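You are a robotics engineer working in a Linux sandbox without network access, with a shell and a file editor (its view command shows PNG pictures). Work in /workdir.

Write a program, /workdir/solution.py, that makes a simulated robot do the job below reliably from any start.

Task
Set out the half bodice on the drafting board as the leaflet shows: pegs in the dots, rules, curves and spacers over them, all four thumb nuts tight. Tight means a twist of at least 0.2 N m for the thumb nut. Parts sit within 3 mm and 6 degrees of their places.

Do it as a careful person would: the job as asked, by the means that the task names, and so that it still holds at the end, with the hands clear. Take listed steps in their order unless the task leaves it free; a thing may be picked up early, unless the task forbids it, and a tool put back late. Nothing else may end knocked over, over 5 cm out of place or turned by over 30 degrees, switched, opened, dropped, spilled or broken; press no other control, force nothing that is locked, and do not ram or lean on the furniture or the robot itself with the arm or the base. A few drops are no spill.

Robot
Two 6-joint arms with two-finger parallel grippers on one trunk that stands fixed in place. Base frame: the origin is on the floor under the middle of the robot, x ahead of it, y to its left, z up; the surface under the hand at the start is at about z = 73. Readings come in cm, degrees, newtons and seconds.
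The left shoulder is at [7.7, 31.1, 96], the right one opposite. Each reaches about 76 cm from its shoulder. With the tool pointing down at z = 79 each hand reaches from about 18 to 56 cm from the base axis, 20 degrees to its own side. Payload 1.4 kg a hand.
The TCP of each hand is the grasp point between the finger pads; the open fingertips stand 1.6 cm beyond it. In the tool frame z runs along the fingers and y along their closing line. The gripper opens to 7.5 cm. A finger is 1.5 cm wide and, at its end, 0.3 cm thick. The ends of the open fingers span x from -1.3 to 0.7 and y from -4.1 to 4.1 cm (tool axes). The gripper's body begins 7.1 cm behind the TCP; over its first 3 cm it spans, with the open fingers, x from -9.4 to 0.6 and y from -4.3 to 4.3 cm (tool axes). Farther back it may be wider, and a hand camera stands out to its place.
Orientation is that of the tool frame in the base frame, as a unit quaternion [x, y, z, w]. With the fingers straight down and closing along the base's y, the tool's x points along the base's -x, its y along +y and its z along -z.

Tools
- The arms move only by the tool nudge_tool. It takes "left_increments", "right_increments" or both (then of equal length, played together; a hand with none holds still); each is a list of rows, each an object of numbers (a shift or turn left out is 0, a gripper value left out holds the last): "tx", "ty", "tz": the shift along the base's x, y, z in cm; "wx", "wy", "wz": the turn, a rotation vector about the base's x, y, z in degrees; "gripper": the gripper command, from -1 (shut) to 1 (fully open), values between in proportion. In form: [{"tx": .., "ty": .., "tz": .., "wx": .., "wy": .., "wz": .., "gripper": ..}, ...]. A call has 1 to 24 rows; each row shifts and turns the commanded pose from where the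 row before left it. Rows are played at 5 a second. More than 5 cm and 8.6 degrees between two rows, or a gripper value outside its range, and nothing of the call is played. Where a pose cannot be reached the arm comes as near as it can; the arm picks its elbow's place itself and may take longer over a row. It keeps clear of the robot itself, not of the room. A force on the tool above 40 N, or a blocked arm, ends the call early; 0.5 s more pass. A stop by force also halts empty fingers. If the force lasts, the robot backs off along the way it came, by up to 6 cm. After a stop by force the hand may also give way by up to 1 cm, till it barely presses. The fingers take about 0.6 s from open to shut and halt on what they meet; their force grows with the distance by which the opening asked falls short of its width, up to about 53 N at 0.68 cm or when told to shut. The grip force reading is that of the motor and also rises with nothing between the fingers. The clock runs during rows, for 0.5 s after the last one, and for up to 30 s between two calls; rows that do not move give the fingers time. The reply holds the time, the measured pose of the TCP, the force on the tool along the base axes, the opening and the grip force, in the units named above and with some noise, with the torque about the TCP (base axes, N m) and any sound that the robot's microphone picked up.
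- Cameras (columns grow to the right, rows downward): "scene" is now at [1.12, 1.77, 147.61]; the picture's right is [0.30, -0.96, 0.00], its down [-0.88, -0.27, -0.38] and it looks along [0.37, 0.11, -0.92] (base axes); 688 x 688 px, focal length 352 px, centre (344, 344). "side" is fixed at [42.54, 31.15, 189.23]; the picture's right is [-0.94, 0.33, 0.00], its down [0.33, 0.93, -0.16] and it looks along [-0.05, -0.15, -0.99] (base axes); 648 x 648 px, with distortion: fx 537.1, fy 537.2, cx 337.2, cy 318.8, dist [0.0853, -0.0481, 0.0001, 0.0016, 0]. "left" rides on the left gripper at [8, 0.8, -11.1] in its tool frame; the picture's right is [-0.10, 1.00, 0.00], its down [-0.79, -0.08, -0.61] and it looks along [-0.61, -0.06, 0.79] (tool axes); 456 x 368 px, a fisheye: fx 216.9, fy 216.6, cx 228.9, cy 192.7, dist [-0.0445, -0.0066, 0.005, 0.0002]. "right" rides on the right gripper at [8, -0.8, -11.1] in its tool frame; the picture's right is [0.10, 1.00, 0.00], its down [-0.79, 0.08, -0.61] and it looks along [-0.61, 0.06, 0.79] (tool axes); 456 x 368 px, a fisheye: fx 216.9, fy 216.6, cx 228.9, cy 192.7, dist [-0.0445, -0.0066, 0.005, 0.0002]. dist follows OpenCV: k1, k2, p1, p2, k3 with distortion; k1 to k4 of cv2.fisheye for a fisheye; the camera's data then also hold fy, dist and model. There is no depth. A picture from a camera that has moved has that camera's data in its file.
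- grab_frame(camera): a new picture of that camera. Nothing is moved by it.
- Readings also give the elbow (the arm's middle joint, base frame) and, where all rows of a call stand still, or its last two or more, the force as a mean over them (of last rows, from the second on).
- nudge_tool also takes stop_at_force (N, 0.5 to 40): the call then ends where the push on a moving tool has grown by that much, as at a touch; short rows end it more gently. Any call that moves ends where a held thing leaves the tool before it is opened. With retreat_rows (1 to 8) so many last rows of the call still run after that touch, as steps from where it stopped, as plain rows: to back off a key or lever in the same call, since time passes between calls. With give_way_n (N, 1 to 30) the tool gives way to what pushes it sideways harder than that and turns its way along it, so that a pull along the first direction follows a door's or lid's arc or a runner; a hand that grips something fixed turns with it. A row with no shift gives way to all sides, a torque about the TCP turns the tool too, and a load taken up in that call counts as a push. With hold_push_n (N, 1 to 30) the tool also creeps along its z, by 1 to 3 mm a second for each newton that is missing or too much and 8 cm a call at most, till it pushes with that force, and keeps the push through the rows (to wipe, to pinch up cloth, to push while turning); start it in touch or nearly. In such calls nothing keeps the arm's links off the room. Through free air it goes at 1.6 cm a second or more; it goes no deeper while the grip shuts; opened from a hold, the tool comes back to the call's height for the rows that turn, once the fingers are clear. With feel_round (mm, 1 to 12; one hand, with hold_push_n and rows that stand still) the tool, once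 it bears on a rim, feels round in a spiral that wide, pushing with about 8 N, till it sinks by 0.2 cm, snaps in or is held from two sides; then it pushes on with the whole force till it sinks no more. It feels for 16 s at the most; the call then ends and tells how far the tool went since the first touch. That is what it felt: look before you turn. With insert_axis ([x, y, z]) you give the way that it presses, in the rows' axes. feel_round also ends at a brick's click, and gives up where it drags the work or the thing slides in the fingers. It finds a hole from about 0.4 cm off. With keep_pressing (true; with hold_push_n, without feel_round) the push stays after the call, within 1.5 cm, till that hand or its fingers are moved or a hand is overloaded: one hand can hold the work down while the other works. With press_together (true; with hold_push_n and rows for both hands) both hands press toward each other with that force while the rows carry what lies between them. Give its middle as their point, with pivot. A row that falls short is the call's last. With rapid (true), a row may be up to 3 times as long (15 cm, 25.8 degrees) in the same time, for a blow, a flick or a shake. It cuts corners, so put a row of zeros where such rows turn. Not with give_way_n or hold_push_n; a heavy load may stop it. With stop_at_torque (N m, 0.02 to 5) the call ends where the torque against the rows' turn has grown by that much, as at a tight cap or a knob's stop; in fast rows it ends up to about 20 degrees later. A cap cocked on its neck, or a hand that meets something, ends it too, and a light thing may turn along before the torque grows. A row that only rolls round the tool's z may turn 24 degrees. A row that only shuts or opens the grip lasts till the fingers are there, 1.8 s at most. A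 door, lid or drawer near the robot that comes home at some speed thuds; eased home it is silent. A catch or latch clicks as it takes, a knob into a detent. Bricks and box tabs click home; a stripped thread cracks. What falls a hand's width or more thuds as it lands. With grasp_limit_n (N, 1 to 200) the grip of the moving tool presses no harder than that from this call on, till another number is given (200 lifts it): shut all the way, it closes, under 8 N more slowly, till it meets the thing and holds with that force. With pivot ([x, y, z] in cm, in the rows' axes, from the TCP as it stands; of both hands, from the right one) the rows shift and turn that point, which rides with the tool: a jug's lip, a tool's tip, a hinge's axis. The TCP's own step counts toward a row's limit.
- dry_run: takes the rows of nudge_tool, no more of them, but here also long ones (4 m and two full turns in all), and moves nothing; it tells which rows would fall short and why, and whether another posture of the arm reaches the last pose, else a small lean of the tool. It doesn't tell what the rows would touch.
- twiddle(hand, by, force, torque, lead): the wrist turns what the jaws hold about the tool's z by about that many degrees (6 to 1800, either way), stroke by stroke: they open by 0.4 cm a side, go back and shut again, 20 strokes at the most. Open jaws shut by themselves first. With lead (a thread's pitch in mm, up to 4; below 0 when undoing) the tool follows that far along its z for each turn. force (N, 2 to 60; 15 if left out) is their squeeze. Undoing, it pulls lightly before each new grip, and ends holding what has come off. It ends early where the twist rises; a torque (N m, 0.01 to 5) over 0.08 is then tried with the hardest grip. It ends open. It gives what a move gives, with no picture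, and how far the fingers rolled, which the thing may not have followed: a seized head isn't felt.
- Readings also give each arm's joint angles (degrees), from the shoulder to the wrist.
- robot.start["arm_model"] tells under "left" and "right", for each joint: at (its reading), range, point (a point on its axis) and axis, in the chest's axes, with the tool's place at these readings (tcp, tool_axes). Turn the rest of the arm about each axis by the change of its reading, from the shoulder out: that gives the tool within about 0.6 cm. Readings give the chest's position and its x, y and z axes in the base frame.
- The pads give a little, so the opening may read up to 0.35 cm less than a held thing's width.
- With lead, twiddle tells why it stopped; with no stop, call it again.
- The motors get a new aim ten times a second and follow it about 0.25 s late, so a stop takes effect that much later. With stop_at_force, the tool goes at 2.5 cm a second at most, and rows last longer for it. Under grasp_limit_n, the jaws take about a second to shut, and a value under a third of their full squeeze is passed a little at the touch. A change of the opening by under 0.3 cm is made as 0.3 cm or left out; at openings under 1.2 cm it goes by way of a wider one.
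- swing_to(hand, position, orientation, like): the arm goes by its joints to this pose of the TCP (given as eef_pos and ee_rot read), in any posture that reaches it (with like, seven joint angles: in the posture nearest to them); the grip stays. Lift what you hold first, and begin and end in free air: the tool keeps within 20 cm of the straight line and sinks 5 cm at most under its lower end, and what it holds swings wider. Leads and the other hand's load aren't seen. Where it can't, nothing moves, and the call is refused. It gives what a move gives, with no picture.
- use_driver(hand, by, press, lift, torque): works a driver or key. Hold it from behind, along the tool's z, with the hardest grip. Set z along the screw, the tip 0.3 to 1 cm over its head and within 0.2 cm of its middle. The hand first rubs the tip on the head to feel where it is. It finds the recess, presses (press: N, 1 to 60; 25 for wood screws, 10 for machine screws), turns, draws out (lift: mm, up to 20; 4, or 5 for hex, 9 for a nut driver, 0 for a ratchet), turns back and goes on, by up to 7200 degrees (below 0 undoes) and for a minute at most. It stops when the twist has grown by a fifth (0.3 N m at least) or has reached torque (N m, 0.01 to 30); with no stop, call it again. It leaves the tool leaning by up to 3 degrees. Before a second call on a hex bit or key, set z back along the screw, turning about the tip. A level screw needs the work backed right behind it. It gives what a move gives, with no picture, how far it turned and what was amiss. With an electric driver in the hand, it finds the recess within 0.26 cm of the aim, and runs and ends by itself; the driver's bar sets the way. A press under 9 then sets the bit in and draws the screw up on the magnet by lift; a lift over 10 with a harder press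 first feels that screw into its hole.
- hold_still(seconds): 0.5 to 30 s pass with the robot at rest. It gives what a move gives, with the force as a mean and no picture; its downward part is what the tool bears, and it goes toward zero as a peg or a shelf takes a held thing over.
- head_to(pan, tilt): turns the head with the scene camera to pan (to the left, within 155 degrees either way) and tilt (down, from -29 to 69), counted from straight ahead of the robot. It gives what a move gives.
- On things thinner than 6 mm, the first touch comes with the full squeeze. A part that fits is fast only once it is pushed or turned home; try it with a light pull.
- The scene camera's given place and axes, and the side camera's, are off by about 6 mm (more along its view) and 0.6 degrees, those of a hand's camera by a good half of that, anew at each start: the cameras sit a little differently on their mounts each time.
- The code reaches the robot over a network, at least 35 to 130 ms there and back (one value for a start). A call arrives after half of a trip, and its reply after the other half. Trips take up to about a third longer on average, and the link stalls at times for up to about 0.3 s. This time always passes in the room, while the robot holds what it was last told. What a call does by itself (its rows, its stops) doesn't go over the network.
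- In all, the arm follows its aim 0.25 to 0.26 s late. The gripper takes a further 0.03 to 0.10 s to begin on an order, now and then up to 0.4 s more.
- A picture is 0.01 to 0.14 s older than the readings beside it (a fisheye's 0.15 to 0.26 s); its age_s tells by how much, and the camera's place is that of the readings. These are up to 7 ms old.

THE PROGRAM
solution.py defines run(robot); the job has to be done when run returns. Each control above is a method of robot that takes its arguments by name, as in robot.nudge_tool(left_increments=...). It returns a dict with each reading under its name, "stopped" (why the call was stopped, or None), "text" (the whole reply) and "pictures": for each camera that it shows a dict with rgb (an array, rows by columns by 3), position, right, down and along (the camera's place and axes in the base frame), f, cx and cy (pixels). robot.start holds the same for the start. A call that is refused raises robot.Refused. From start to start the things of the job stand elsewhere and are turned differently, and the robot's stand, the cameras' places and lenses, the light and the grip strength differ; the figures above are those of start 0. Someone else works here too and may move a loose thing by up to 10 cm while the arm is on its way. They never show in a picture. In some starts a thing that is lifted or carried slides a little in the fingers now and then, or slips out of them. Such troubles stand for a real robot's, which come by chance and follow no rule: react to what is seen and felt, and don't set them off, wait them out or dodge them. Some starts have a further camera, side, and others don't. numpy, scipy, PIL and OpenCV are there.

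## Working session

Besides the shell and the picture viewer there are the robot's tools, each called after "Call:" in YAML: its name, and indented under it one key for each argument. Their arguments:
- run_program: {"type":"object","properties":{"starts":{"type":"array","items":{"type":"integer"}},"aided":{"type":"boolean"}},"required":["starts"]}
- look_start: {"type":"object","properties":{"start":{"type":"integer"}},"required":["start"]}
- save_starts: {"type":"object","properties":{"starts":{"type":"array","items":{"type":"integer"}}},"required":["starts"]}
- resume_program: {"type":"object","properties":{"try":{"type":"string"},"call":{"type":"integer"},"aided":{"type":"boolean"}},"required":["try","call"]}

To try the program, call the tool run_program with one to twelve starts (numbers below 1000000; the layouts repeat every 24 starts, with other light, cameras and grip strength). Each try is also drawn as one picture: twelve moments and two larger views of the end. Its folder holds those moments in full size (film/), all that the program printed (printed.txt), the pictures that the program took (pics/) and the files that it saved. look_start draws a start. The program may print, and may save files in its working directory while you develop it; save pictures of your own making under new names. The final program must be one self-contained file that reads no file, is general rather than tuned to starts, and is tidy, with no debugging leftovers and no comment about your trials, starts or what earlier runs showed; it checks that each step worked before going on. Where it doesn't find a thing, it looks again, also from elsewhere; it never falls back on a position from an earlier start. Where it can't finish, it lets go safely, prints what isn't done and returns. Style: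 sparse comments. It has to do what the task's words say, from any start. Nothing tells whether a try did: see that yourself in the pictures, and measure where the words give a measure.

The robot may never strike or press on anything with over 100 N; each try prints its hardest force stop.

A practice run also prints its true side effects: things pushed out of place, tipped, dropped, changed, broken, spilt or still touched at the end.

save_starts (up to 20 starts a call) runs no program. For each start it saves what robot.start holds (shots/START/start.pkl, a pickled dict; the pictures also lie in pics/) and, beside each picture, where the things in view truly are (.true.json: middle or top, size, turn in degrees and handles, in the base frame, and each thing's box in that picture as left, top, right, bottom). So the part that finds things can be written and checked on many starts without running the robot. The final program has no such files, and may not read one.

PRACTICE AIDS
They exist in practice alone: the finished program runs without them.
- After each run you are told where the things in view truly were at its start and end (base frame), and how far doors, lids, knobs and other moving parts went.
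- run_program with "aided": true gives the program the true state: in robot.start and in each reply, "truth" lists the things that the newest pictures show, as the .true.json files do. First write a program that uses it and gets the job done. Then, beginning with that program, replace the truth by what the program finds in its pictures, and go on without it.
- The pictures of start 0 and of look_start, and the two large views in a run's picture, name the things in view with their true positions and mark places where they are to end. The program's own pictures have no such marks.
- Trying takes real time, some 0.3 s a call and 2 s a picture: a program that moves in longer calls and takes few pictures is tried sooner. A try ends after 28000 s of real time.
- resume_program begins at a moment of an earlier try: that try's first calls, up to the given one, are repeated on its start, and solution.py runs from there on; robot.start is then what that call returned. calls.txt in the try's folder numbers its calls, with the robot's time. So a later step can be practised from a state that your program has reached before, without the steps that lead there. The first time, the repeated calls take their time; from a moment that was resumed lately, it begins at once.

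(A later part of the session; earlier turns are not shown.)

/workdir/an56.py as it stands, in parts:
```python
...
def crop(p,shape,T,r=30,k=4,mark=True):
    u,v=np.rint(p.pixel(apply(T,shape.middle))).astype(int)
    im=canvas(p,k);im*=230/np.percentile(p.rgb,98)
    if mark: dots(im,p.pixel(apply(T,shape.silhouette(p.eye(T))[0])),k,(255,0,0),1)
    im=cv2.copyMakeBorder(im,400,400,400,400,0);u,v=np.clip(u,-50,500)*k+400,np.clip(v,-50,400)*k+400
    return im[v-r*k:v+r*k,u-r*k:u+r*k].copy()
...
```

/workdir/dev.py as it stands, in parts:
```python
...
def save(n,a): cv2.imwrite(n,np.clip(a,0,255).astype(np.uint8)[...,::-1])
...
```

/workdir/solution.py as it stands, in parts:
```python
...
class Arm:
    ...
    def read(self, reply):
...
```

View /workdir/v/a.png

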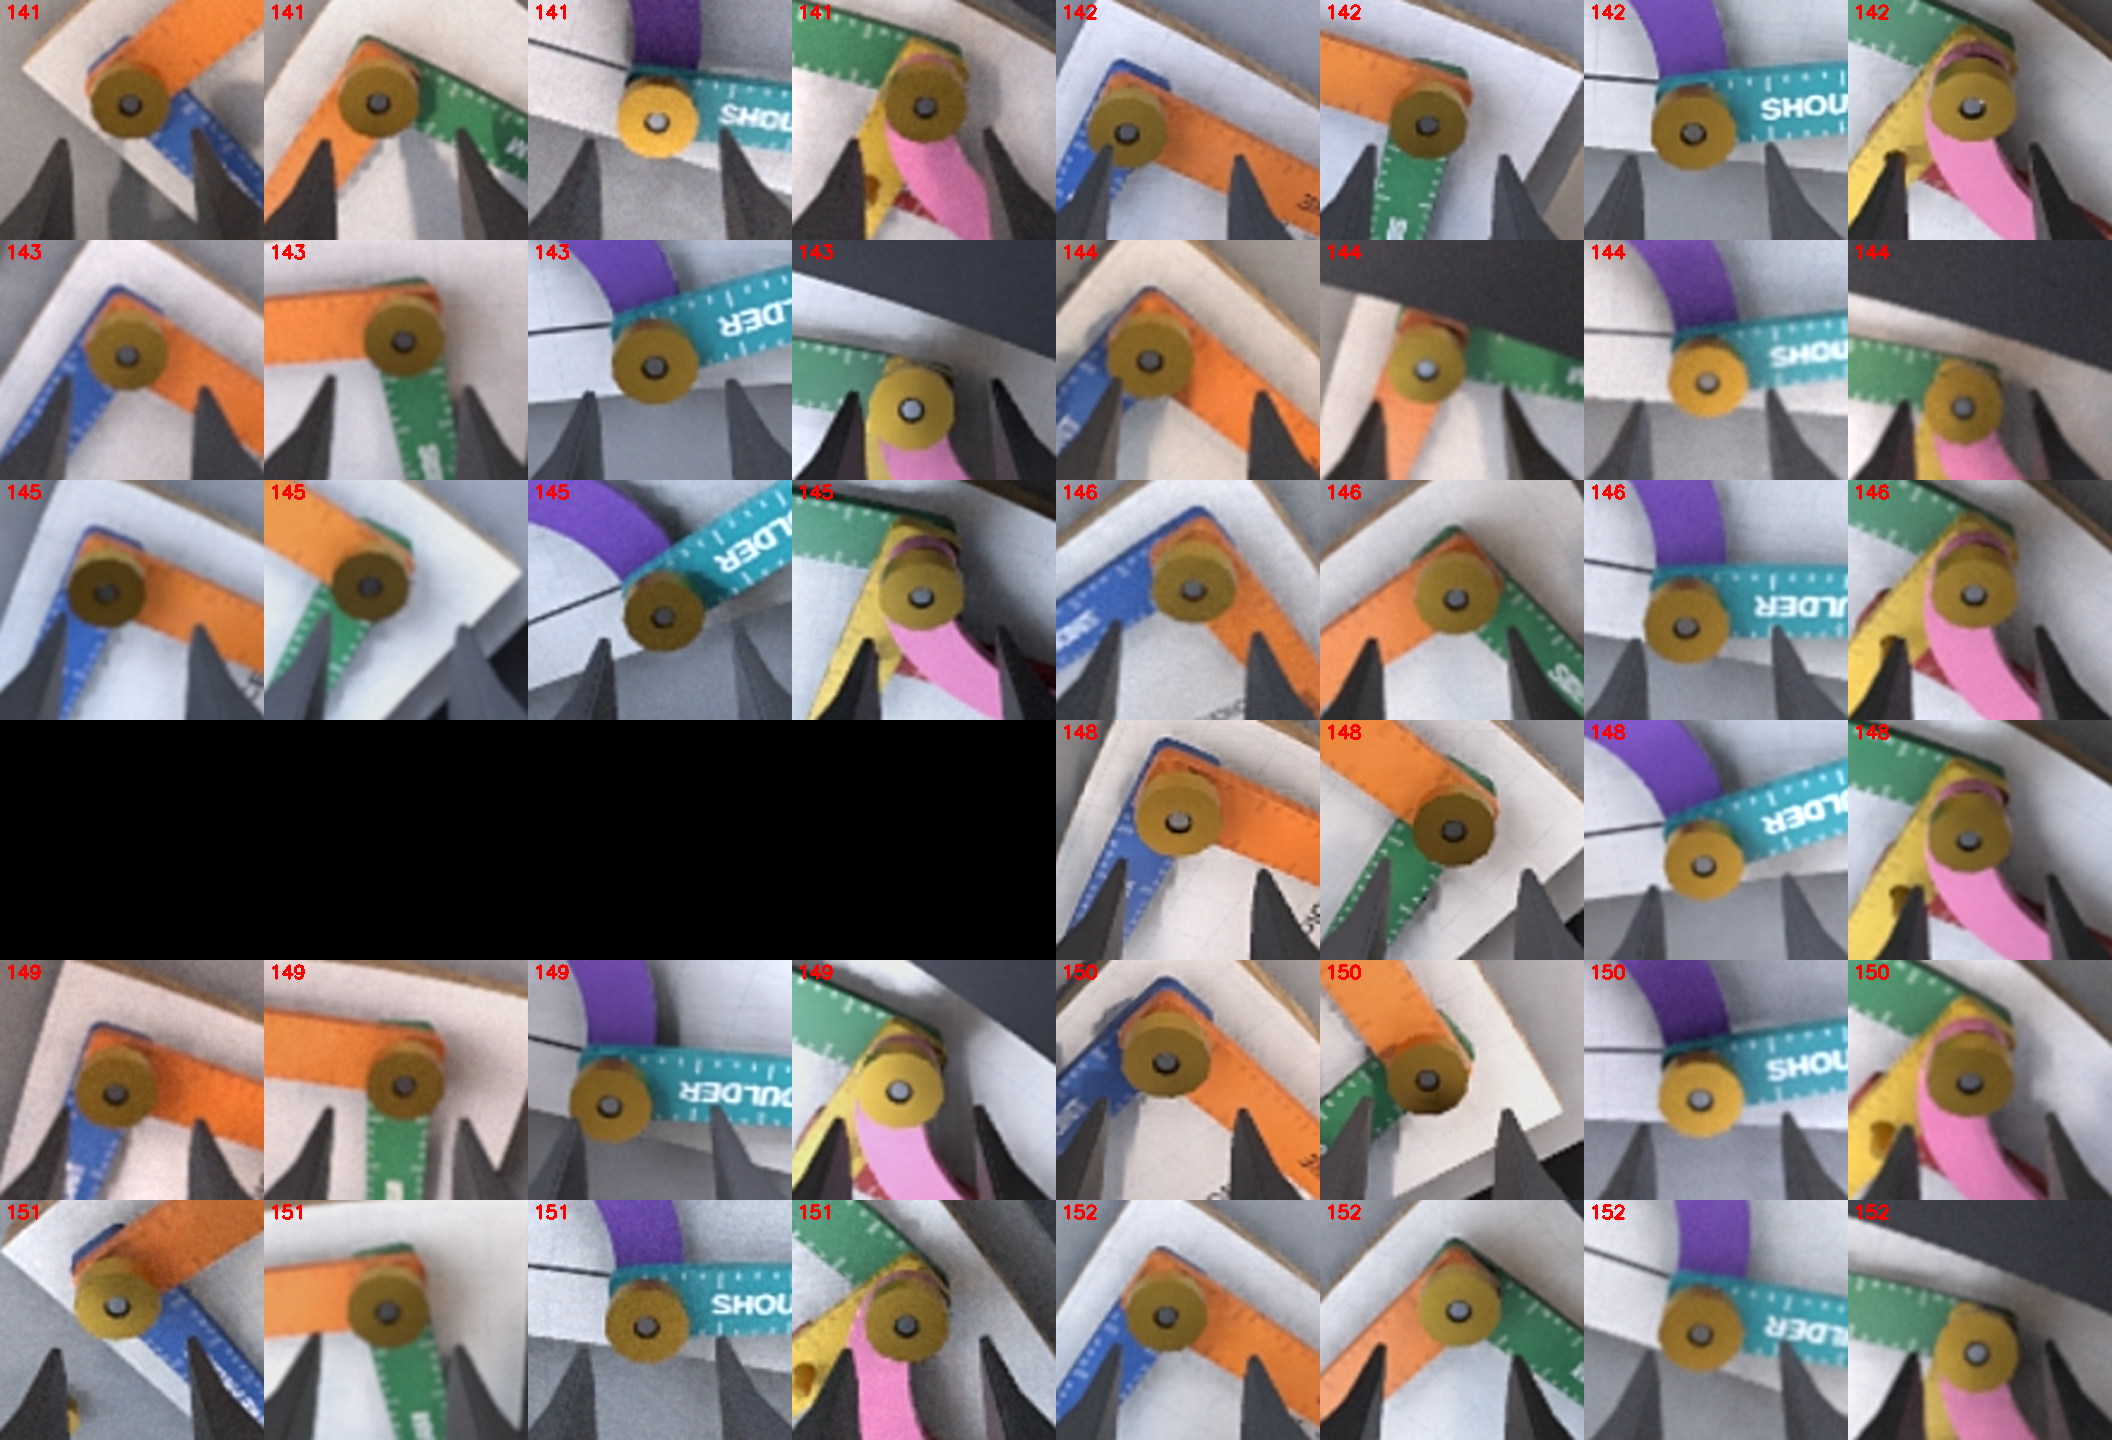

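```bash
cd /workdir && cp -r src src_052 && cp solution.py solution_052.py && wc -l solution.py && python3 -c "import ast;ast.parse(open('solution.py').read());print('ok')" && grep -n "#D" solution.py | head
```

```text
2407 solution.py
ok
```

Call:
run_program:
  starts: [147,75,153,154,155,156,157,158,159,160,161,162]

```text
start 147: the program ran to its end; ended at 2567 s after 1339 calls; force stops 1, the hardest at 40 N; side effects: none; picture: runs/052_start147/film.png
truly, at the start (base frame, cm): drafting board middle [32.6, 13.0, 75.9], turned -91.0 degrees; brass peg middle [54.7, 31.9, 75.8], turned 84.0 degrees; brass peg middle [54.3, 27.9, 75.8], turned 84.0 degrees; brass peg middle [53.9, 23.9, 75.8], turned 84.0 degrees; brass peg middle [53.5, 19.9, 75.8], turned 84.0 degrees; brass peg middle [53.1, 16.0, 75.8], turned 84.0 degrees; blue centre line rule middle [39.0, 41.9, 73.4], turned 0.0 degrees; red armhole line rule middle [31.5, 50.9, 73.4], turned 1.0 degrees; green side seam rule middle [38.7, -13.9, 73.4], turned -1.0 degrees; yellow chest line rule middle [35.0, 46.1, 73.4], turned 180.0 degrees; orange waist line rule middle [41.2, 59.6, 73.4], turned -178.0 degrees; purple neckline curve middle [22.1, -26.0, 73.4], turned -90.0 degrees; teal shoulder rule middle [38.1, -24.3, 73.4], turned 24.0 degrees; pink armhole curve middle [42.3, -40.2, 73.4], turned 169.0 degrees; black spacer middle [52.9, 47.1, 73.4], turned 124.0 degrees; black spacer middle [51.9, -4.9, 73.4], turned 53.0 degrees
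truly, at the end (base frame, cm): drafting board middle [32.5, 13.1, 75.9], turned -91.0 degrees; brass peg middle [25.9, 31.0, 76.0], turned 41.0 degrees; brass peg middle [44.6, 10.3, 76.0], turned 138.0 degrees; brass peg middle [44.9, 25.5, 76.0], turned 157.0 degrees; brass peg middle [25.7, 20.8, 76.0], turned -53.0 degrees; brass peg middle [25.5, 10.7, 76.0], turned 171.0 degrees; blue centre line rule middle [44.5, 9.0, 75.6], turned -91.0 degrees; red armhole line rule middle [25.6, 20.9, 75.6], turned -91.0 degrees; green side seam rule middle [21.5, 1.8, 75.6], turned 97.0 degrees; yellow chest line rule middle [32.6, 10.4, 76.4], turned 179.0 degrees; orange waist line rule middle [33.4, -7.3, 76.4], turned 179.0 degrees; purple neckline curve middle [40.5, 29.4, 76.4], turned -91.0 degrees; teal shoulder rule middle [30.9, 32.1, 77.2], turned 13.0 degrees; pink armhole curve middle [23.0, 15.8, 77.2], turned -91.0 degrees; black spacer middle [36.2, 33.3, 75.6], turned 114.0 degrees; black spacer middle [25.7, 20.9, 76.4], turned 92.0 degrees
The half bodice is set out and its nuts are tight.

start 75: the program ran to its end; ended at 2989 s after 1527 calls; force stops 0; side effects: none; picture: runs/052_start75/film.png
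truly, at the start (base frame, cm): drafting board middle [32.6, 13.0, 75.9], turned -91.0 degrees; brass peg middle [54.7, 31.9, 75.8], turned 84.0 degrees; brass peg middle [54.3, 27.9, 75.8], turned 84.0 degrees; brass peg middle [53.9, 23.9, 75.8], turned 84.0 degrees; brass peg middle [53.5, 19.9, 75.8], turned 84.0 degrees; brass peg middle [53.1, 16.0, 75.8], turned 84.0 degrees; blue centre line rule middle [39.0, 41.9, 73.4], turned 0.0 degrees; red armhole line rule middle [31.5, 50.9, 73.4], turned 1.0 degrees; green side seam rule middle [38.7, -13.9, 73.4], turned -1.0 degrees; yellow chest line rule middle [35.0, 46.1, 73.4], turned 180.0 degrees; orange waist line rule middle [41.2, 59.6, 73.4], turned -178.0 degrees; purple neckline curve middle [22.1, -26.0, 73.4], turned -90.0 degrees; teal shoulder rule middle [38.1, -24.3, 73.4], turned 24.0 degrees; pink armhole curve middle [42.3, -40.2, 73.4], turned 169.0 degrees; black spacer middle [52.9, 47.1, 73.4], turned 124.0 degrees; black spacer middle [51.9, -4.9, 73.4], turned 53.0 degrees
truly, at the end (base frame, cm): drafting board middle [32.6, 13.0, 75.9], turned -91.0 degrees; brass peg middle [25.7, 20.8, 76.0], turned -69.0 degrees; brass peg middle [25.9, 30.9, 76.0], turned -46.0 degrees; brass peg middle [44.6, 10.2, 76.0], turned 134.0 degrees; brass peg middle [44.9, 25.5, 76.0], turned 77.0 degrees; brass peg middle [25.6, 10.6, 76.0], turned 155.0 degrees; blue centre line rule middle [44.6, 9.1, 75.6], turned -91.0 degrees; red armhole line rule middle [25.8, 20.8, 75.6], turned -91.0 degrees; green side seam rule middle [21.5, 1.7, 75.6], turned 97.0 degrees; yellow chest line rule middle [32.6, 10.4, 76.4], turned 179.0 degrees; orange waist line rule middle [33.5, -7.3, 76.4],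 turned 179.0 degrees; purple neckline curve middle [40.5, 29.5, 76.4], turned -91.0 degrees; teal shoulder rule middle [30.9, 32.1, 77.2], turned 13.0 degrees; pink armhole curve middle [23.1, 15.8, 77.2], turned -91.0 degrees; black spacer middle [36.1, 33.3, 75.6], turned -7.0 degrees; black spacer middle [25.7, 20.8, 76.4], turned 92.0 degrees
Trying again for the purple part: the purple slipped out of the fingers.
Trying again for the purple part: the right arm was stopped on its way: None.
Trying again for the purple part: the right arm was stopped on its way: None.
Trying again for the pink part: the pink is not where it was.
Trying again for the pink part: the right arm was stopped on its way: None.
The half bodice is set out and its nuts are tight.

start 153: the program ran to its end; ended at 2225 s after 1085 calls; force stops 0; side effects: none; picture: runs/052_start153/film.png
truly, at the start (base frame, cm): drafting board middle [36.8, 12.4, 75.9], turned -89.0 degrees; brass peg middle [58.4, 35.5, 75.8], turned 89.0 degrees; brass peg middle [58.3, 31.5, 75.8], turned 89.0 degrees; brass peg middle [58.3, 27.5, 75.8], turned 89.0 degrees; brass peg middle [58.2, 23.5, 75.8], turned 89.0 degrees; brass peg middle [58.1, 19.5, 75.8], turned 89.0 degrees; blue centre line rule middle [41.5, 40.5, 73.4], turned 0.0 degrees; red armhole line rule middle [36.7, 53.3, 73.4], turned 1.0 degrees; green side seam rule middle [31.3, -17.6, 73.4], turned 4.0 degrees; yellow chest line rule middle [47.6, 46.7, 73.4], turned -180.0 degrees; orange waist line rule middle [39.2, 61.8, 73.4], turned -175.0 degrees; purple neckline curve middle [29.8, -28.8, 73.4], turned -94.0 degrees; teal shoulder rule middle [58.5, -33.7, 73.4], turned -61.0 degrees; pink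 armhole curve middle [44.5, -37.2, 73.4], turned 118.0 degrees; black spacer middle [56.3, 14.0, 73.4], turned 26.0 degrees; black spacer middle [56.8, -10.5, 73.4], turned 151.0 degrees
truly, at the end (base frame, cm): drafting board middle [36.8, 12.4, 75.9], turned -89.0 degrees; brass peg middle [29.8, 9.8, 76.0], turned -134.0 degrees; brass peg middle [48.9, 9.9, 76.0], turned 58.0 degrees; brass peg middle [29.6, 30.1, 76.0], turned -15.0 degrees; brass peg middle [29.7, 20.0, 76.0], turned -45.0 degrees; brass peg middle [48.8, 25.2, 76.0], turned 76.0 degrees; blue centre line rule middle [48.9, 8.7, 75.6], turned -89.0 degrees; red armhole line rule middle [29.7, 20.0, 75.6], turned -90.0 degrees; green side seam rule middle [26.1, 0.8, 75.6], turned 99.0 degrees; yellow chest line rule middle [36.9, 9.8, 76.4], turned -179.0 degrees; orange waist line rule middle [38.2, -7.9, 76.4], turned -179.0 degrees; purple neckline curve middle [44.3, 29.0, 76.4], turned -90.0 degrees; teal shoulder rule middle [34.7, 31.4, 77.2], turned 15.0 degrees; pink armhole curve middle [27.2, 14.8, 77.2], turned -90.0 degrees; black spacer middle [39.9, 32.7, 75.6], turned 37.0 degrees; black spacer middle [29.8, 19.9, 76.4], turned -170.0 degrees
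The half bodice is set out and its nuts are tight.

start 154: the program ran to its end; ended at 2184 s after 1120 calls; force stops 0; side effects: none; picture: runs/052_start154/film.png
truly, at the start (base frame, cm): drafting board middle [33.1, 12.1, 75.9], turned -93.0 degrees; brass peg middle [56.1, 33.4, 75.8], turned 86.0 degrees; brass peg middle [55.9, 29.4, 75.8], turned 86.0 degrees; brass peg middle [55.6, 25.5, 75.8], turned 86.0 degrees; brass peg middle [55.3, 21.5, 75.8], turned 86.0 degrees; brass peg middle [55.0, 17.5, 75.8], turned 86.0 degrees; blue centre line rule middle [39.8, 40.7, 73.4], turned 1.0 degrees; red armhole line rule middle [27.8, 50.9, 73.4], turned 0.0 degrees; green side seam rule middle [29.8, -18.0, 73.4], turned 1.0 degrees; yellow chest line rule middle [39.7, 46.1, 73.4], turned 180.0 degrees; orange waist line rule middle [44.8, 58.9, 73.4], turned 14.0 degrees; purple neckline curve middle [25.1, -27.4, 73.4], turned -78.0 degrees; teal shoulder rule middle [47.5, -25.4, 73.4], turned 96.0 degrees; pink armhole curve middle [37.4, -27.4, 73.4], turned -90.0 degrees; black spacer middle [56.4, 1.6, 73.4], turned -19.0 degrees; black spacer middle [58.6, 12.6, 73.4], turned 7.0 degrees
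truly, at the end (base frame, cm): drafting board middle [33.1, 12.1, 75.9], turned -93.0 degrees; brass peg middle [45.8, 24.2, 76.0], turned -18.0 degrees; brass peg middle [27.0, 30.2, 76.0], turned 162.0 degrees; brass peg middle [45.0, 9.0, 76.0], turned 140.0 degrees; brass peg middle [25.9, 9.9, 76.0], turned -48.0 degrees; brass peg middle [26.5, 20.1, 76.0], turned -49.0 degrees; blue centre line rule middle [44.9, 7.7, 75.6], turned -93.0 degrees; red armhole line rule middle [26.4, 20.0, 75.6], turned -93.0 degrees; green side seam rule middle [21.6, 1.2, 75.6], turned 95.0 degrees; yellow chest line rule middle [33.0, 9.5, 76.4], turned 177.0 degrees; orange waist line rule middle [33.2, -8.2, 76.4], turned -3.0 degrees; purple neckline curve middle [41.5, 28.2, 76.4], turned -93.0 degrees; teal shoulder rule middle [32.1, 31.2, 77.2], turned -169.0 degrees; pink armhole curve middle [23.7, 15.1, 77.2], turned -94.0 degrees; black spacer middle [27.0, 30.2, 76.4], turned -79.0 degrees; black spacer middle [26.5, 20.1, 76.4], turned -39.0 degrees
The half bodice is set out and its nuts are tight.

start 155: the program ran to its end; ended at 2471 s after 1346 calls; force stops 0; side effects: none; picture: runs/052_start155/film.png
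truly, at the start (base frame, cm): drafting board middle [36.2, 20.6, 75.9], turned -89.0 degrees; brass peg middle [58.5, 34.4, 75.8], turned 81.0 degrees; brass peg middle [57.8, 30.4, 75.8], turned 81.0 degrees; brass peg middle [57.2, 26.5, 75.8], turned 81.0 degrees; brass peg middle [56.6, 22.5, 75.8], turned 81.0 degrees; brass peg middle [56.0, 18.5, 75.8], turned 81.0 degrees; blue centre line rule middle [39.7, 50.3, 73.4], turned -2.0 degrees; red armhole line rule middle [32.3, 63.4, 73.4], turned 2.0 degrees; green side seam rule middle [34.8, -7.3, 73.4], turned 1.0 degrees; yellow chest line rule middle [40.0, 56.1, 73.4], turned 180.0 degrees; orange waist line rule middle [37.4, 70.0, 73.4], turned -6.0 degrees; purple neckline curve middle [28.5, -16.7, 73.4], turned -101.0 degrees; teal shoulder rule middle [53.9, -28.8, 73.4], turned 29.0 degrees; pink armhole curve middle [42.1, -17.5, 73.4], turned -90.0 degrees; black spacer middle [58.2, 3.2, 73.4], turned 88.0 degrees; black spacer middle [56.2, 9.8, 73.4], turned 56.0 degrees
truly, at the end (base frame, cm): drafting board middle [36.1, 20.5, 75.9], turned -89.0 degrees; brass peg middle [29.1, 17.9, 76.0], turned 26.0 degrees; brass peg middle [29.0, 28.0, 76.0], turned -174.0 degrees; brass peg middle [28.9, 38.2, 76.0], turned -142.0 degrees; brass peg middle [48.0, 33.3, 76.0], turned 86.0 degrees; brass peg middle [48.2, 18.1, 76.0], turned 178.0 degrees; blue centre line rule middle [48.2, 16.8, 75.6], turned -90.0 degrees; red armhole line rule middle [29.0, 28.0, 75.6], turned -90.0 degrees; green side seam rule middle [25.4, 8.9, 75.6], turned 99.0 degrees; yellow chest line rule middle [36.1, 18.0, 76.4], turned -179.0 degrees; orange waist line rule middle [37.5, 0.2, 76.4], turned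 1.0 degrees; purple neckline curve middle [43.6, 37.0, 76.4], turned -90.0 degrees; teal shoulder rule middle [33.9, 39.6, 77.2], turned 15.0 degrees; pink armhole curve middle [26.6, 23.0, 77.2], turned -90.0 degrees; black spacer middle [28.9, 38.1, 76.4], turned 78.0 degrees; black spacer middle [39.1, 40.9, 75.6], turned 95.0 degrees
Trying again for the thumb nut at the waist point: the nut is not where it was.
The half bodice is set out and its nuts are tight.

start 156: the program ran to its end; ended at 2422 s after 1284 calls; force stops 0; side effects: none; picture: runs/052_start156/film.png
truly, at the start (base frame, cm): drafting board middle [33.0, 17.5, 75.9], turned -89.0 degrees; brass peg middle [52.4, 35.2, 75.8], turned 89.0 degrees; brass peg middle [52.3, 31.2, 75.8], turned 89.0 degrees; brass peg middle [52.2, 27.2, 75.8], turned 89.0 degrees; brass peg middle [52.1, 23.2, 75.8], turned 89.0 degrees; brass peg middle [52.0, 19.2, 75.8], turned 89.0 degrees; blue centre line rule middle [36.5, 46.1, 73.4], turned 0.0 degrees; red armhole line rule middle [33.0, 55.9, 73.4], turned 0.0 degrees; green side seam rule middle [29.8, -11.1, 73.4], turned 3.0 degrees; yellow chest line rule middle [34.3, 50.5, 73.4], turned 180.0 degrees; orange waist line rule middle [33.4, 62.7, 73.4], turned 172.0 degrees; purple neckline curve middle [22.2, -24.1, 73.4], turned -80.0 degrees; teal shoulder rule middle [49.7, -27.3, 73.4], turned 13.0 degrees; pink armhole curve middle [35.5, -26.3, 73.4], turned -93.0 degrees; black spacer middle [53.9, 7.0, 73.4], turned 47.0 degrees; black spacer middle [52.3, 1.3, 73.4], turned -101.0 degrees
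truly, at the end (base frame, cm): drafting board middle [33.0, 17.5, 75.9], turned -89.0 degrees; brass peg middle [25.7, 35.1, 76.0], turned 79.0 degrees; brass peg middle [45.1, 15.1, 76.0], turned 73.0 degrees; brass peg middle [44.8, 30.4, 76.0], turned 88.0 degrees; brass peg middle [25.8, 25.0, 76.0], turned -14.0 degrees; brass peg middle [26.0, 14.8, 76.0], turned -2.0 degrees; blue centre line rule middle [45.1, 13.9, 75.6], turned -89.0 degrees; red armhole line rule middle [25.9, 25.0, 75.6], turned -89.0 degrees; green side seam rule middle [22.4, 5.8, 75.6], turned -81.0 degrees; yellow chest line rule middle [33.1, 14.9, 76.4], turned -179.0 degrees; orange waist line rule middle [34.6, -2.8, 76.4], turned -179.0 degrees; purple neckline curve middle [40.3, 34.1, 76.4], turned -89.0 degrees; teal shoulder rule middle [30.7, 36.5, 77.2], turned 15.0 degrees; pink armhole curve middle [23.5, 19.9, 77.2], turned -89.0 degrees; black spacer middle [35.8, 37.9, 75.6], turned 67.0 degrees; black spacer middle [25.7, 35.2, 76.4], turned 20.0 degrees
Trying again for the peg at the arm point: the peg is not where it was.
The half bodice is set out and its nuts are tight.

start 157: the program ran to its end; ended at 2440 s after 1222 calls; force stops 0; side effects: none; picture: runs/052_start157/film.png
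truly, at the start (base frame, cm): drafting board middle [35.8, 24.0, 75.9], turned -89.0 degrees; brass peg middle [57.6, 37.8, 75.8], turned 91.0 degrees; brass peg middle [57.7, 33.8, 75.8], turned 91.0 degrees; brass peg middle [57.7, 29.8, 75.8], turned 91.0 degrees; brass peg middle [57.8, 25.8, 75.8], turned 91.0 degrees; brass peg middle [57.9, 21.8, 75.8], turned 91.0 degrees; blue centre line rule middle [42.4, 50.8, 73.4], turned 0.0 degrees; red armhole line rule middle [39.9, 61.6, 73.4], turned 0.0 degrees; green side seam rule middle [32.7, -4.9, 73.4], turned -1.0 degrees; yellow chest line rule middle [38.3, 56.7, 73.4], turned 180.0 degrees; orange waist line rule middle [36.2, 67.2, 73.4], turned 179.0 degrees; purple neckline curve middle [31.0, -18.5, 73.4], turned 8.0 degrees; teal shoulder rule middle [57.9, -28.2, 73.4], turned 139.0 degrees; pink armhole curve middle [44.6, -16.4, 73.4], turned -88.0 degrees; black spacer middle [55.6, 12.6, 73.4], turned 85.0 degrees; black spacer middle [62.8, 27.3, 73.4], turned 20.0 degrees
truly, at the end (base frame, cm): drafting board middle [35.6, 23.8, 75.9], turned -90.0 degrees; brass peg middle [28.7, 31.4, 76.0], turned -15.0 degrees; brass peg middle [47.7, 21.4, 76.0], turned 76.0 degrees; brass peg middle [47.6, 36.6, 76.0], turned 106.0 degrees; brass peg middle [28.6, 41.6, 76.0], turned 165.0 degrees; brass peg middle [28.7, 21.2, 76.0], turned -45.0 degrees; blue centre line rule middle [47.7, 20.0, 75.6], turned -90.0 degrees; red armhole line rule middle [28.7, 31.3, 75.6], turned 90.0 degrees; green side seam rule middle [24.9, 12.3, 75.6], turned -81.0 degrees; yellow chest line rule middle [35.7, 21.3, 76.4], turned -180.0 degrees; orange waist line rule middle [36.9, 3.5, 76.4], turned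 -179.0 degrees; purple neckline curve middle [43.2, 40.4, 76.4], turned -90.0 degrees; teal shoulder rule middle [33.6, 42.9, 77.2], turned -166.0 degrees; pink armhole curve middle [26.2, 26.4, 77.2], turned -90.0 degrees; black spacer middle [38.8, 44.2, 75.6], turned 129.0 degrees; black spacer middle [28.6, 31.4, 76.4], turned 31.0 degrees
Trying again for the thumb nut at the waist point: the fingers missed the nut.
Trying again for the thumb nut at the waist point: the fingers missed the nut.
Trying again for the thumb nut at the waist point: the fingers missed the nut.
Trying again for the thumb nut at the waist point: the fingers missed the nut.
The half bodice is set out and its nuts are tight.

start 158: the program ran to its end; ended at 2488 s after 1309 calls; force stops 0; side effects: none; picture: runs/052_start158/film.png
truly, at the start (base frame, cm): drafting board middle [34.5, 16.7, 75.9], turned -92.0 degrees; brass peg middle [53.5, 40.0, 75.8], turned 90.0 degrees; brass peg middle [53.5, 36.0, 75.8], turned 90.0 degrees; brass peg middle [53.5, 32.0, 75.8], turned 90.0 degrees; brass peg middle [53.5, 28.0, 75.8], turned 90.0 degrees; brass peg middle [53.5, 24.0, 75.8], turned 90.0 degrees; blue centre line rule middle [38.6, 46.4, 73.4], turned 0.0 degrees; red armhole line rule middle [30.6, 68.8, 73.4], turned 19.0 degrees; green side seam rule middle [31.2, -12.1, 73.4], turned -1.0 degrees; yellow chest line rule middle [35.0, 51.1, 73.4], turned -180.0 degrees; orange waist line rule middle [31.7, 58.9, 73.4], turned 3.0 degrees; purple neckline curve middle [22.5, -24.6, 73.4], turned -92.0 degrees; teal shoulder rule middle [45.9, -17.8, 73.4], turned -98.0 degrees; pink armhole curve middle [35.3, -26.2, 73.4], turned -81.0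 degrees; black spacer middle [58.3, 36.2, 73.4], turned -85.0 degrees; black spacer middle [60.2, -11.8, 73.4], turned -26.0 degrees
truly, at the end (base frame, cm): drafting board middle [34.4, 16.7, 75.9], turned -92.0 degrees; brass peg middle [27.4, 14.4, 76.0], turned 14.0 degrees; brass peg middle [46.9, 29.1, 76.0], turned 43.0 degrees; brass peg middle [28.0, 34.7, 76.0], turned 13.0 degrees; brass peg middle [27.7, 24.5, 76.0], turned 14.0 degrees; brass peg middle [46.5, 13.8, 76.0], turned 139.0 degrees; blue centre line rule middle [46.4, 12.6, 75.6], turned -92.0 degrees; red armhole line rule middle [27.6, 24.4, 75.6], turned -92.0 degrees; green side seam rule middle [23.4, 5.6, 75.6], turned 96.0 degrees; yellow chest line rule middle [34.4, 14.2, 76.4], turned 178.0 degrees; orange waist line rule middle [35.0, -3.6, 76.4], turned -1.0 degrees; purple neckline curve middle [42.6, 33.0, 76.4], turned -92.0 degrees; teal shoulder rule middle [33.0, 35.8, 77.2], turned -168.0 degrees; pink armhole curve middle [25.0, 19.6, 77.2], turned -92.0 degrees; black spacer middle [27.7, 24.6, 76.4], turned -27.0 degrees; black spacer middle [27.9, 34.6, 76.4], turned 82.0 degrees
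Trying again for the spacer at the nape point: the spacer is not where it was.
Trying again for the thumb nut at the under point: the hand could not swing round the nut.
The half bodice is set out and its nuts are tight.

start 159: the program ran to its end; ended at 2620 s after 1314 calls; force stops 0; side effects: none; picture: runs/052_start159/film.png
truly, at the start (base frame, cm): drafting board middle [31.3, 12.5, 75.9], turned -90.0 degrees; brass peg middle [56.9, 34.8, 75.8], turned 85.0 degrees; brass peg middle [56.5, 30.9, 75.8], turned 85.0 degrees; brass peg middle [56.2, 26.9, 75.8], turned 85.0 degrees; brass peg middle [55.8, 22.9, 75.8], turned 85.0 degrees; brass peg middle [55.4, 18.9, 75.8], turned 85.0 degrees; blue centre line rule middle [36.5, 40.5, 73.4], turned 0.0 degrees; red armhole line rule middle [38.6, 50.8, 73.4], turned -3.0 degrees; green side seam rule middle [28.2, -17.4, 73.4], turned 8.0 degrees; yellow chest line rule middle [33.2, 45.4, 73.4], turned -179.0 degrees; orange waist line rule middle [35.9, 59.2, 73.4], turned -13.0 degrees; purple neckline curve middle [24.7, -31.6, 73.4], turned -103.0 degrees; teal shoulder rule middle [45.2, -25.2, 73.4], turned -73.0 degrees; pink armhole curve middle [45.8, -37.8, 73.4], turned 3.0 degrees; black spacer middle [56.9, 9.4, 73.4], turned -74.0 degrees; black spacer middle [53.6, 13.5, 73.4], turned 8.0 degrees
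truly, at the end (base frame, cm): drafting board middle [31.3, 12.5, 75.9], turned -90.0 degrees; brass peg middle [24.3, 10.0, 76.0], turned -75.0 degrees; brass peg middle [43.4, 25.2, 76.0], turned 173.0 degrees; brass peg middle [24.3, 20.2, 76.0], turned 135.0 degrees; brass peg middle [24.4, 30.3, 76.0], turned -165.0 degrees; brass peg middle [43.3, 9.9, 76.0], turned 53.0 degrees; blue centre line rule middle [43.3, 8.7, 75.6], turned -90.0 degrees; red armhole line rule middle [24.4, 20.1, 75.6], turned -90.0 degrees; green side seam rule middle [20.4, 1.1, 75.6], turned 98.0 degrees; yellow chest line rule middle [31.3, 9.9, 76.4], turned 180.0 degrees; orange waist line rule middle [32.4, -7.7, 76.4], turned 0.0 degrees; purple neckline curve middle [39.0, 29.0, 76.4], turned -90.0 degrees; teal shoulder rule middle [29.4, 31.6, 77.2], turned 14.0 degrees; pink armhole curve middle [21.7, 15.1, 77.2], turned -90.0 degrees; black spacer middle [24.4, 20.1, 76.4], turned -170.0 degrees; black spacer middle [34.4, 32.8, 75.6], turned -60.0 degrees
Trying again for the spacer at the mid point: the spacer is not where it was.
Trying again for the thumb nut at the under point: the nut slipped out of the fingers.
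The half bodice is set out and its nuts are tight.
Trying again to withdraw: the left arm was stopped on its way: None.

start 160: the program ran to its end; ended at 3026 s after 1652 calls; force stops 0; side effects: none; picture: runs/052_start160/film.png
truly, at the start (base frame, cm): drafting board middle [31.7, 7.4, 75.9], turned -90.0 degrees; brass peg middle [51.6, 30.4, 75.8], turned 88.0 degrees; brass peg middle [51.5, 26.4, 75.8], turned 88.0 degrees; brass peg middle [51.4, 22.4, 75.8], turned 88.0 degrees; brass peg middle [51.3, 18.4, 75.8], turned 88.0 degrees; brass peg middle [51.2, 14.4, 75.8], turned 88.0 degrees; blue centre line rule middle [36.3, 36.8, 73.4], turned 1.0 degrees; red armhole line rule middle [30.4, 49.7, 73.4], turned 2.0 degrees; green side seam rule middle [31.8, -19.8, 73.4], turned 1.0 degrees; yellow chest line rule middle [35.6, 41.8, 73.4], turned 178.0 degrees; orange waist line rule middle [36.5, 57.3, 73.4], turned 14.0 degrees; purple neckline curve middle [25.4, -34.9, 73.4], turned -105.0 degrees; teal shoulder rule middle [54.9, -41.0, 73.4], turned -8.0 degrees; pink armhole curve middle [37.4, -32.4, 73.4], turned -90.0 degrees; black spacer middle [56.3, -1.7, 73.4], turned -174.0 degrees; black spacer middle [56.2, 3.0, 73.4], turned -1.0 degrees
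truly, at the end (base frame, cm): drafting board middle [31.7, 7.4, 75.9], turned -90.0 degrees; brass peg middle [43.8, 20.1, 76.0], turned 58.0 degrees; brass peg middle [43.8, 4.9, 76.0], turned 33.0 degrees; brass peg middle [24.7, 25.2, 76.0], turned -45.0 degrees; brass peg middle [24.7, 4.9, 76.0], turned 105.0 degrees; brass peg middle [24.7, 15.0, 76.0], turned 135.0 degrees; blue centre line rule middle [43.8, 3.7, 75.6], turned -90.0 degrees; red armhole line rule middle [24.8, 14.9, 75.6], turned -90.0 degrees; green side seam rule middle [20.8, -4.0, 75.6], turned 98.0 degrees; yellow chest line rule middle [31.8, 4.9, 76.4], turned 180.0 degrees; orange waist line rule middle [32.9, -12.9, 76.4], turned 0.0 degrees; purple neckline curve middle [39.3, 23.9, 76.4], turned -91.0 degrees; teal shoulder rule middle [29.8, 26.4, 77.2], turned 14.0 degrees; pink armhole curve middle [22.2, 10.0, 77.2], turned -91.0 degrees; black spacer middle [24.8, 25.2, 76.4], turned -131.0 degrees; black spacer middle [24.7, 15.0, 76.4], turned -101.0 degrees
Trying again for the spacer at the shoulder point: the spacer is not where it was.
The half bodice is set out and its nuts are tight.

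start 161: the program ran to its end; ended at 2798 s after 1454 calls; force stops 0; side effects: none; picture: runs/052_start161/film.png
truly, at the start (base frame, cm): drafting board middle [32.5, 13.0, 75.9], turned -91.0 degrees; brass peg middle [53.1, 29.7, 75.8], turned 98.0 degrees; brass peg middle [53.6, 25.7, 75.8], turned 98.0 degrees; brass peg middle [54.2, 21.8, 75.8], turned 98.0 degrees; brass peg middle [54.8, 17.8, 75.8], turned 98.0 degrees; brass peg middle [55.3, 13.8, 75.8], turned 98.0 degrees; blue centre line rule middle [39.2, 40.5, 73.4], turned 1.0 degrees; red armhole line rule middle [31.3, 53.8, 73.4], turned -7.0 degrees; green side seam rule middle [28.0, -14.2, 73.4], turned -1.0 degrees; yellow chest line rule middle [42.6, 47.0, 73.4], turned 179.0 degrees; orange waist line rule middle [33.4, 61.3, 73.4], turned 8.0 degrees; purple neckline curve middle [22.8, -26.9, 73.4], turned -96.0 degrees; teal shoulder rule middle [53.0, -14.3, 73.4], turned 175.0 degrees; pink armhole curve middle [35.1, -31.1, 73.4], turned 89.0 degrees; black spacer middle [55.8, -6.2, 73.4], turned 93.0 degrees; black spacer middle [53.7, 3.5, 73.4], turned 83.0 degrees
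truly, at the end (base frame, cm): drafting board middle [32.5, 13.0, 75.9], turned -91.0 degrees; brass peg middle [44.8, 25.5, 76.0], turned 15.0 degrees; brass peg middle [44.5, 10.3, 76.0], turned 144.0 degrees; brass peg middle [25.9, 31.0, 76.0], turned 58.0 degrees; brass peg middle [25.7, 20.8, 76.0], turned -41.0 degrees; brass peg middle [25.5, 10.7, 76.0], turned -47.0 degrees; blue centre line rule middle [44.5, 9.1, 75.6], turned -91.0 degrees; red armhole line rule middle [25.6, 20.8, 75.6], turned -91.0 degrees; green side seam rule middle [21.5, 1.8, 75.6], turned 97.0 degrees; yellow chest line rule middle [32.5, 10.6, 76.4], turned 179.0 degrees; orange waist line rule middle [33.3, -7.2, 76.4], turned -1.0 degrees; purple neckline curve middle [40.5, 29.4, 76.4], turned -91.0 degrees; teal shoulder rule middle [30.9, 32.1, 77.2], turned -167.0 degrees; pink armhole curve middle [23.1, 15.8, 77.2], turned -92.0 degrees; black spacer middle [25.7, 20.9, 76.4], turned 162.0 degrees; black spacer middle [36.2, 33.3, 75.6], turned 114.0 degrees
The half bodice is set out and its nuts are tight.

start 162: the program ran to its end; ended at 2585 s after 1364 calls; force stops 0; side effects: none; picture: runs/052_start162/film.png
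truly, at the start (base frame, cm): drafting board middle [31.8, 16.6, 75.9], turned -90.0 degrees; brass peg middle [53.1, 36.5, 75.8], turned 89.0 degrees; brass peg middle [53.0, 32.5, 75.8], turned 89.0 degrees; brass peg middle [52.9, 28.5, 75.8], turned 89.0 degrees; brass peg middle [52.8, 24.5, 75.8], turned 89.0 degrees; brass peg middle [52.7, 20.5, 75.8], turned 89.0 degrees; blue centre line rule middle [35.1, 46.1, 73.4], turned 1.0 degrees; red armhole line rule middle [28.7, 60.4, 73.4], turned -18.0 degrees; green side seam rule middle [31.2, -12.4, 73.4], turned -3.0 degrees; yellow chest line rule middle [35.0, 51.1, 73.4], turned 180.0 degrees; orange waist line rule middle [35.8, 70.7, 73.4], turned -13.0 degrees; purple neckline curve middle [22.0, -22.6, 73.4], turned -85.0 degrees; teal shoulder rule middle [49.8, -19.5, 73.4], turned 91.0 degrees; pink armhole curve middle [35.0, -25.0, 73.4], turned -83.0 degrees; black spacer middle [53.6, 50.8, 73.4], turned 158.0 degrees; black spacer middle [57.0, 9.8, 73.4], turned 83.0 degrees
truly, at the end (base frame, cm): drafting board middle [31.7, 16.6, 75.9], turned -90.0 degrees; brass peg middle [43.8, 29.4, 76.0], turned 16.0 degrees; brass peg middle [43.8, 14.1, 76.0], turned -10.0 degrees; brass peg middle [24.8, 34.4, 76.0], turned 76.0 degrees; brass peg middle [24.8, 14.1, 76.0], turned 105.0 degrees; brass peg middle [24.8, 24.3, 76.0], turned 105.0 degrees; blue centre line rule middle [43.8, 12.9, 75.6], turned -90.0 degrees; red armhole line rule middle [24.8, 24.3, 75.6], turned -90.0 degrees; green side seam rule middle [20.9, 5.2, 75.6], turned -82.0 degrees; yellow chest line rule middle [31.8, 14.1, 76.4], turned -180.0 degrees; orange waist line rule middle [32.9, -3.6, 76.4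], turned 180.0 degrees; purple neckline curve middle [39.4, 33.2, 76.4], turned -90.0 degrees; teal shoulder rule middle [29.8, 35.7, 77.2], turned 14.0 degrees; pink armhole curve middle [22.2, 19.2, 77.2], turned -91.0 degrees; black spacer middle [35.0, 37.0, 75.6], turned 149.0 degrees; black spacer middle [24.8, 24.3, 76.4], turned 22.0 degrees
The half bodice is set out and its nuts are tight.
```

```bash
cd /workdir && cmp solution.py solution_052.py && cat an70.py && ls runs/052_start153 && ls runs/052_start153/film && cat > an90.py <<'EOF'
import glob, sys
import numpy as np
from PIL import Image, ImageDraw
runs = sorted(glob.glob('runs/052_start*'), key=lambda s: int(s.split('start')[1]))
ims = []
for r in runs:
    f = sorted(glob.glob(r + '/film/*.png'))[-1]
    im = Image.open(f).convert('RGB')
    W, H = im.size
    x0 = (W - H) / 2
    c = im.crop((int(x0 + .2 * H), int(.28 * H), int(x0 + .72 * H), int(.68 * H)))
    c = c.resize((624, 480), Image.LANCZOS)
    ImageDraw.Draw(c).text((4, 4), r.split('start')[1], fill=(255, 0, 0))
    ims.append(c)
    print(r, f, im.size)
for k in range(2):
    M = Image.new('RGB', (624 * 3, 480 * 2))
    for i, c in enumerate(ims[6 * k:6 * k + 6]):
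        M.paste(c, (624 * (i % 3), 480 * (i // 3)))
    M.save('v/end%d.png' % k)
EOF
python3 an90.py && python3 an70.py 052
```

```text
from dev import *
import sys
rows=[]
for run in sorted(glob.glob(f'runs/{sys.argv[1]}_*'),key=lambda r:int(r.split('start')[1])):
    C=[l.split() for l in open(run+'/calls.txt')];C=[(int(c[0]),float(c[1]),c[3]) for c in C]
    F=sorted(glob.glob(run+'/pics/*.png'),key=lambda f:int(os.path.basename(f).split('_')[0]))
    g=[k for k,c in enumerate(C) if c[2]=='grab_frame'];F=F[-len(g):]
    # pictures that follow a row of short single-step calls (tightening)
    ks=[]
    for i,k in enumerate(g):
        d=np.diff([c[1] for c in C[max(k-9,0):k]])
        if i and k-g[i-1]>9 and 'scene' not in F[i] and C[k][1]>900 and np.sum(d<1.45)>=4 and np.diff([c[1] for c in C[g[i-1]:k]]).max()>3 and np.sum(np.diff([c[1] for c in C[g[i-1]:k]])>2.8)>=3: ks.append(i)
    print(run,[os.path.basename(F[i]) for i in ks])
    ims=[]
    for i in ks[-4:]:
        im=cv2.imread(F[i])[...,::-1].astype(np.float32);im=cv2.resize(im[105:205,175:285],None,fx=2.4,fy=2.4,interpolation=cv2.INTER_CUBIC);im*=235/np.percentile(im,98)
        im=np.ascontiguousarray(im);cv2.putText(im,run.split('start')[1],(5,18),0,.6,(255,0,0),2);ims.append(im)
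    rows+=ims+[np.zeros((240,264,3),np.float32)]*(4-len(ims))
save('v/a.png',tile(rows,8))
calls.txt
film
film.png
pics
printed.txt
solution.py
00_0s.png
01_47s.png
02_126s.png
03_210s.png
04_320s.png
05_495s.png
06_759s.png
07_937s.png
08_1167s.png
09_1439s.png
10_1870s.png
11_2225s.png
runs/052_start75 runs/052_start75/film/11_2989s.png (640, 400)
runs/052_start147 runs/052_start147/film/11_2567s.png (640, 400)
runs/052_start153 runs/052_start153/film/11_2225s.png (640, 400)
runs/052_start154 runs/052_start154/film/11_2184s.png (640, 400)
runs/052_start155 runs/052_start155/film/11_2471s.png (640, 400)
runs/052_start156 runs/052_start156/film/11_2422s.png (640, 400)
runs/052_start157 runs/052_start157/film/11_2440s.png (640, 400)
runs/052_start158 runs/052_start158/film/11_2488s.png (640, 400)
runs/052_start159 runs/052_start159/film/11_2620s.png (640, 400)
runs/052_start160 runs/052_start160/film/11_3026s.png (640, 400)
runs/052_start161 runs/052_start161/film/11_2798s.png (640, 400)
runs/052_start162 runs/052_start162/film/11_2585s.png (640, 400)
runs/052_start75 ['908_left.png', '1254_right.png', '1360_left.png', '1450_left.png', '1595_left.png']
runs/052_start147 ['977_right.png', '1178_left.png', '1272_left.png', '1405_left.png']
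runs/052_start153 ['880_right.png', '961_right.png', '1062_left.png', '1150_left.png']
runs/052_start154 ['872_right.png', '944_right.png', '1044_left.png', '1185_left.png']
runs/052_start155 ['1088_right.png', '1166_right.png', '1270_left.png', '1414_left.png']
runs/052_start156 ['1019_right.png', '1094_right.png', '1201_left.png', '1350_left.png']
runs/052_start157 ['985_left.png', '1093_left.png', '1181_left.png', '1289_left.png']
runs/052_start158 ['1020_right.png', '1120_right.png', '1207_left.png', '1377_left.png']
runs/052_start159 ['962_right.png', '1068_left.png', '1175_left.png', '1376_left.png']
runs/052_start160 ['1074_right.png', '1189_right.png', '1494_left.png', '1724_left.png']
runs/052_start161 ['1134_right.png', '1275_right.png', '1371_left.png', '1521_left.png']
runs/052_start162 ['1148_right.png', '1227_right.png', '1301_left.png', '1432_left.png']
```

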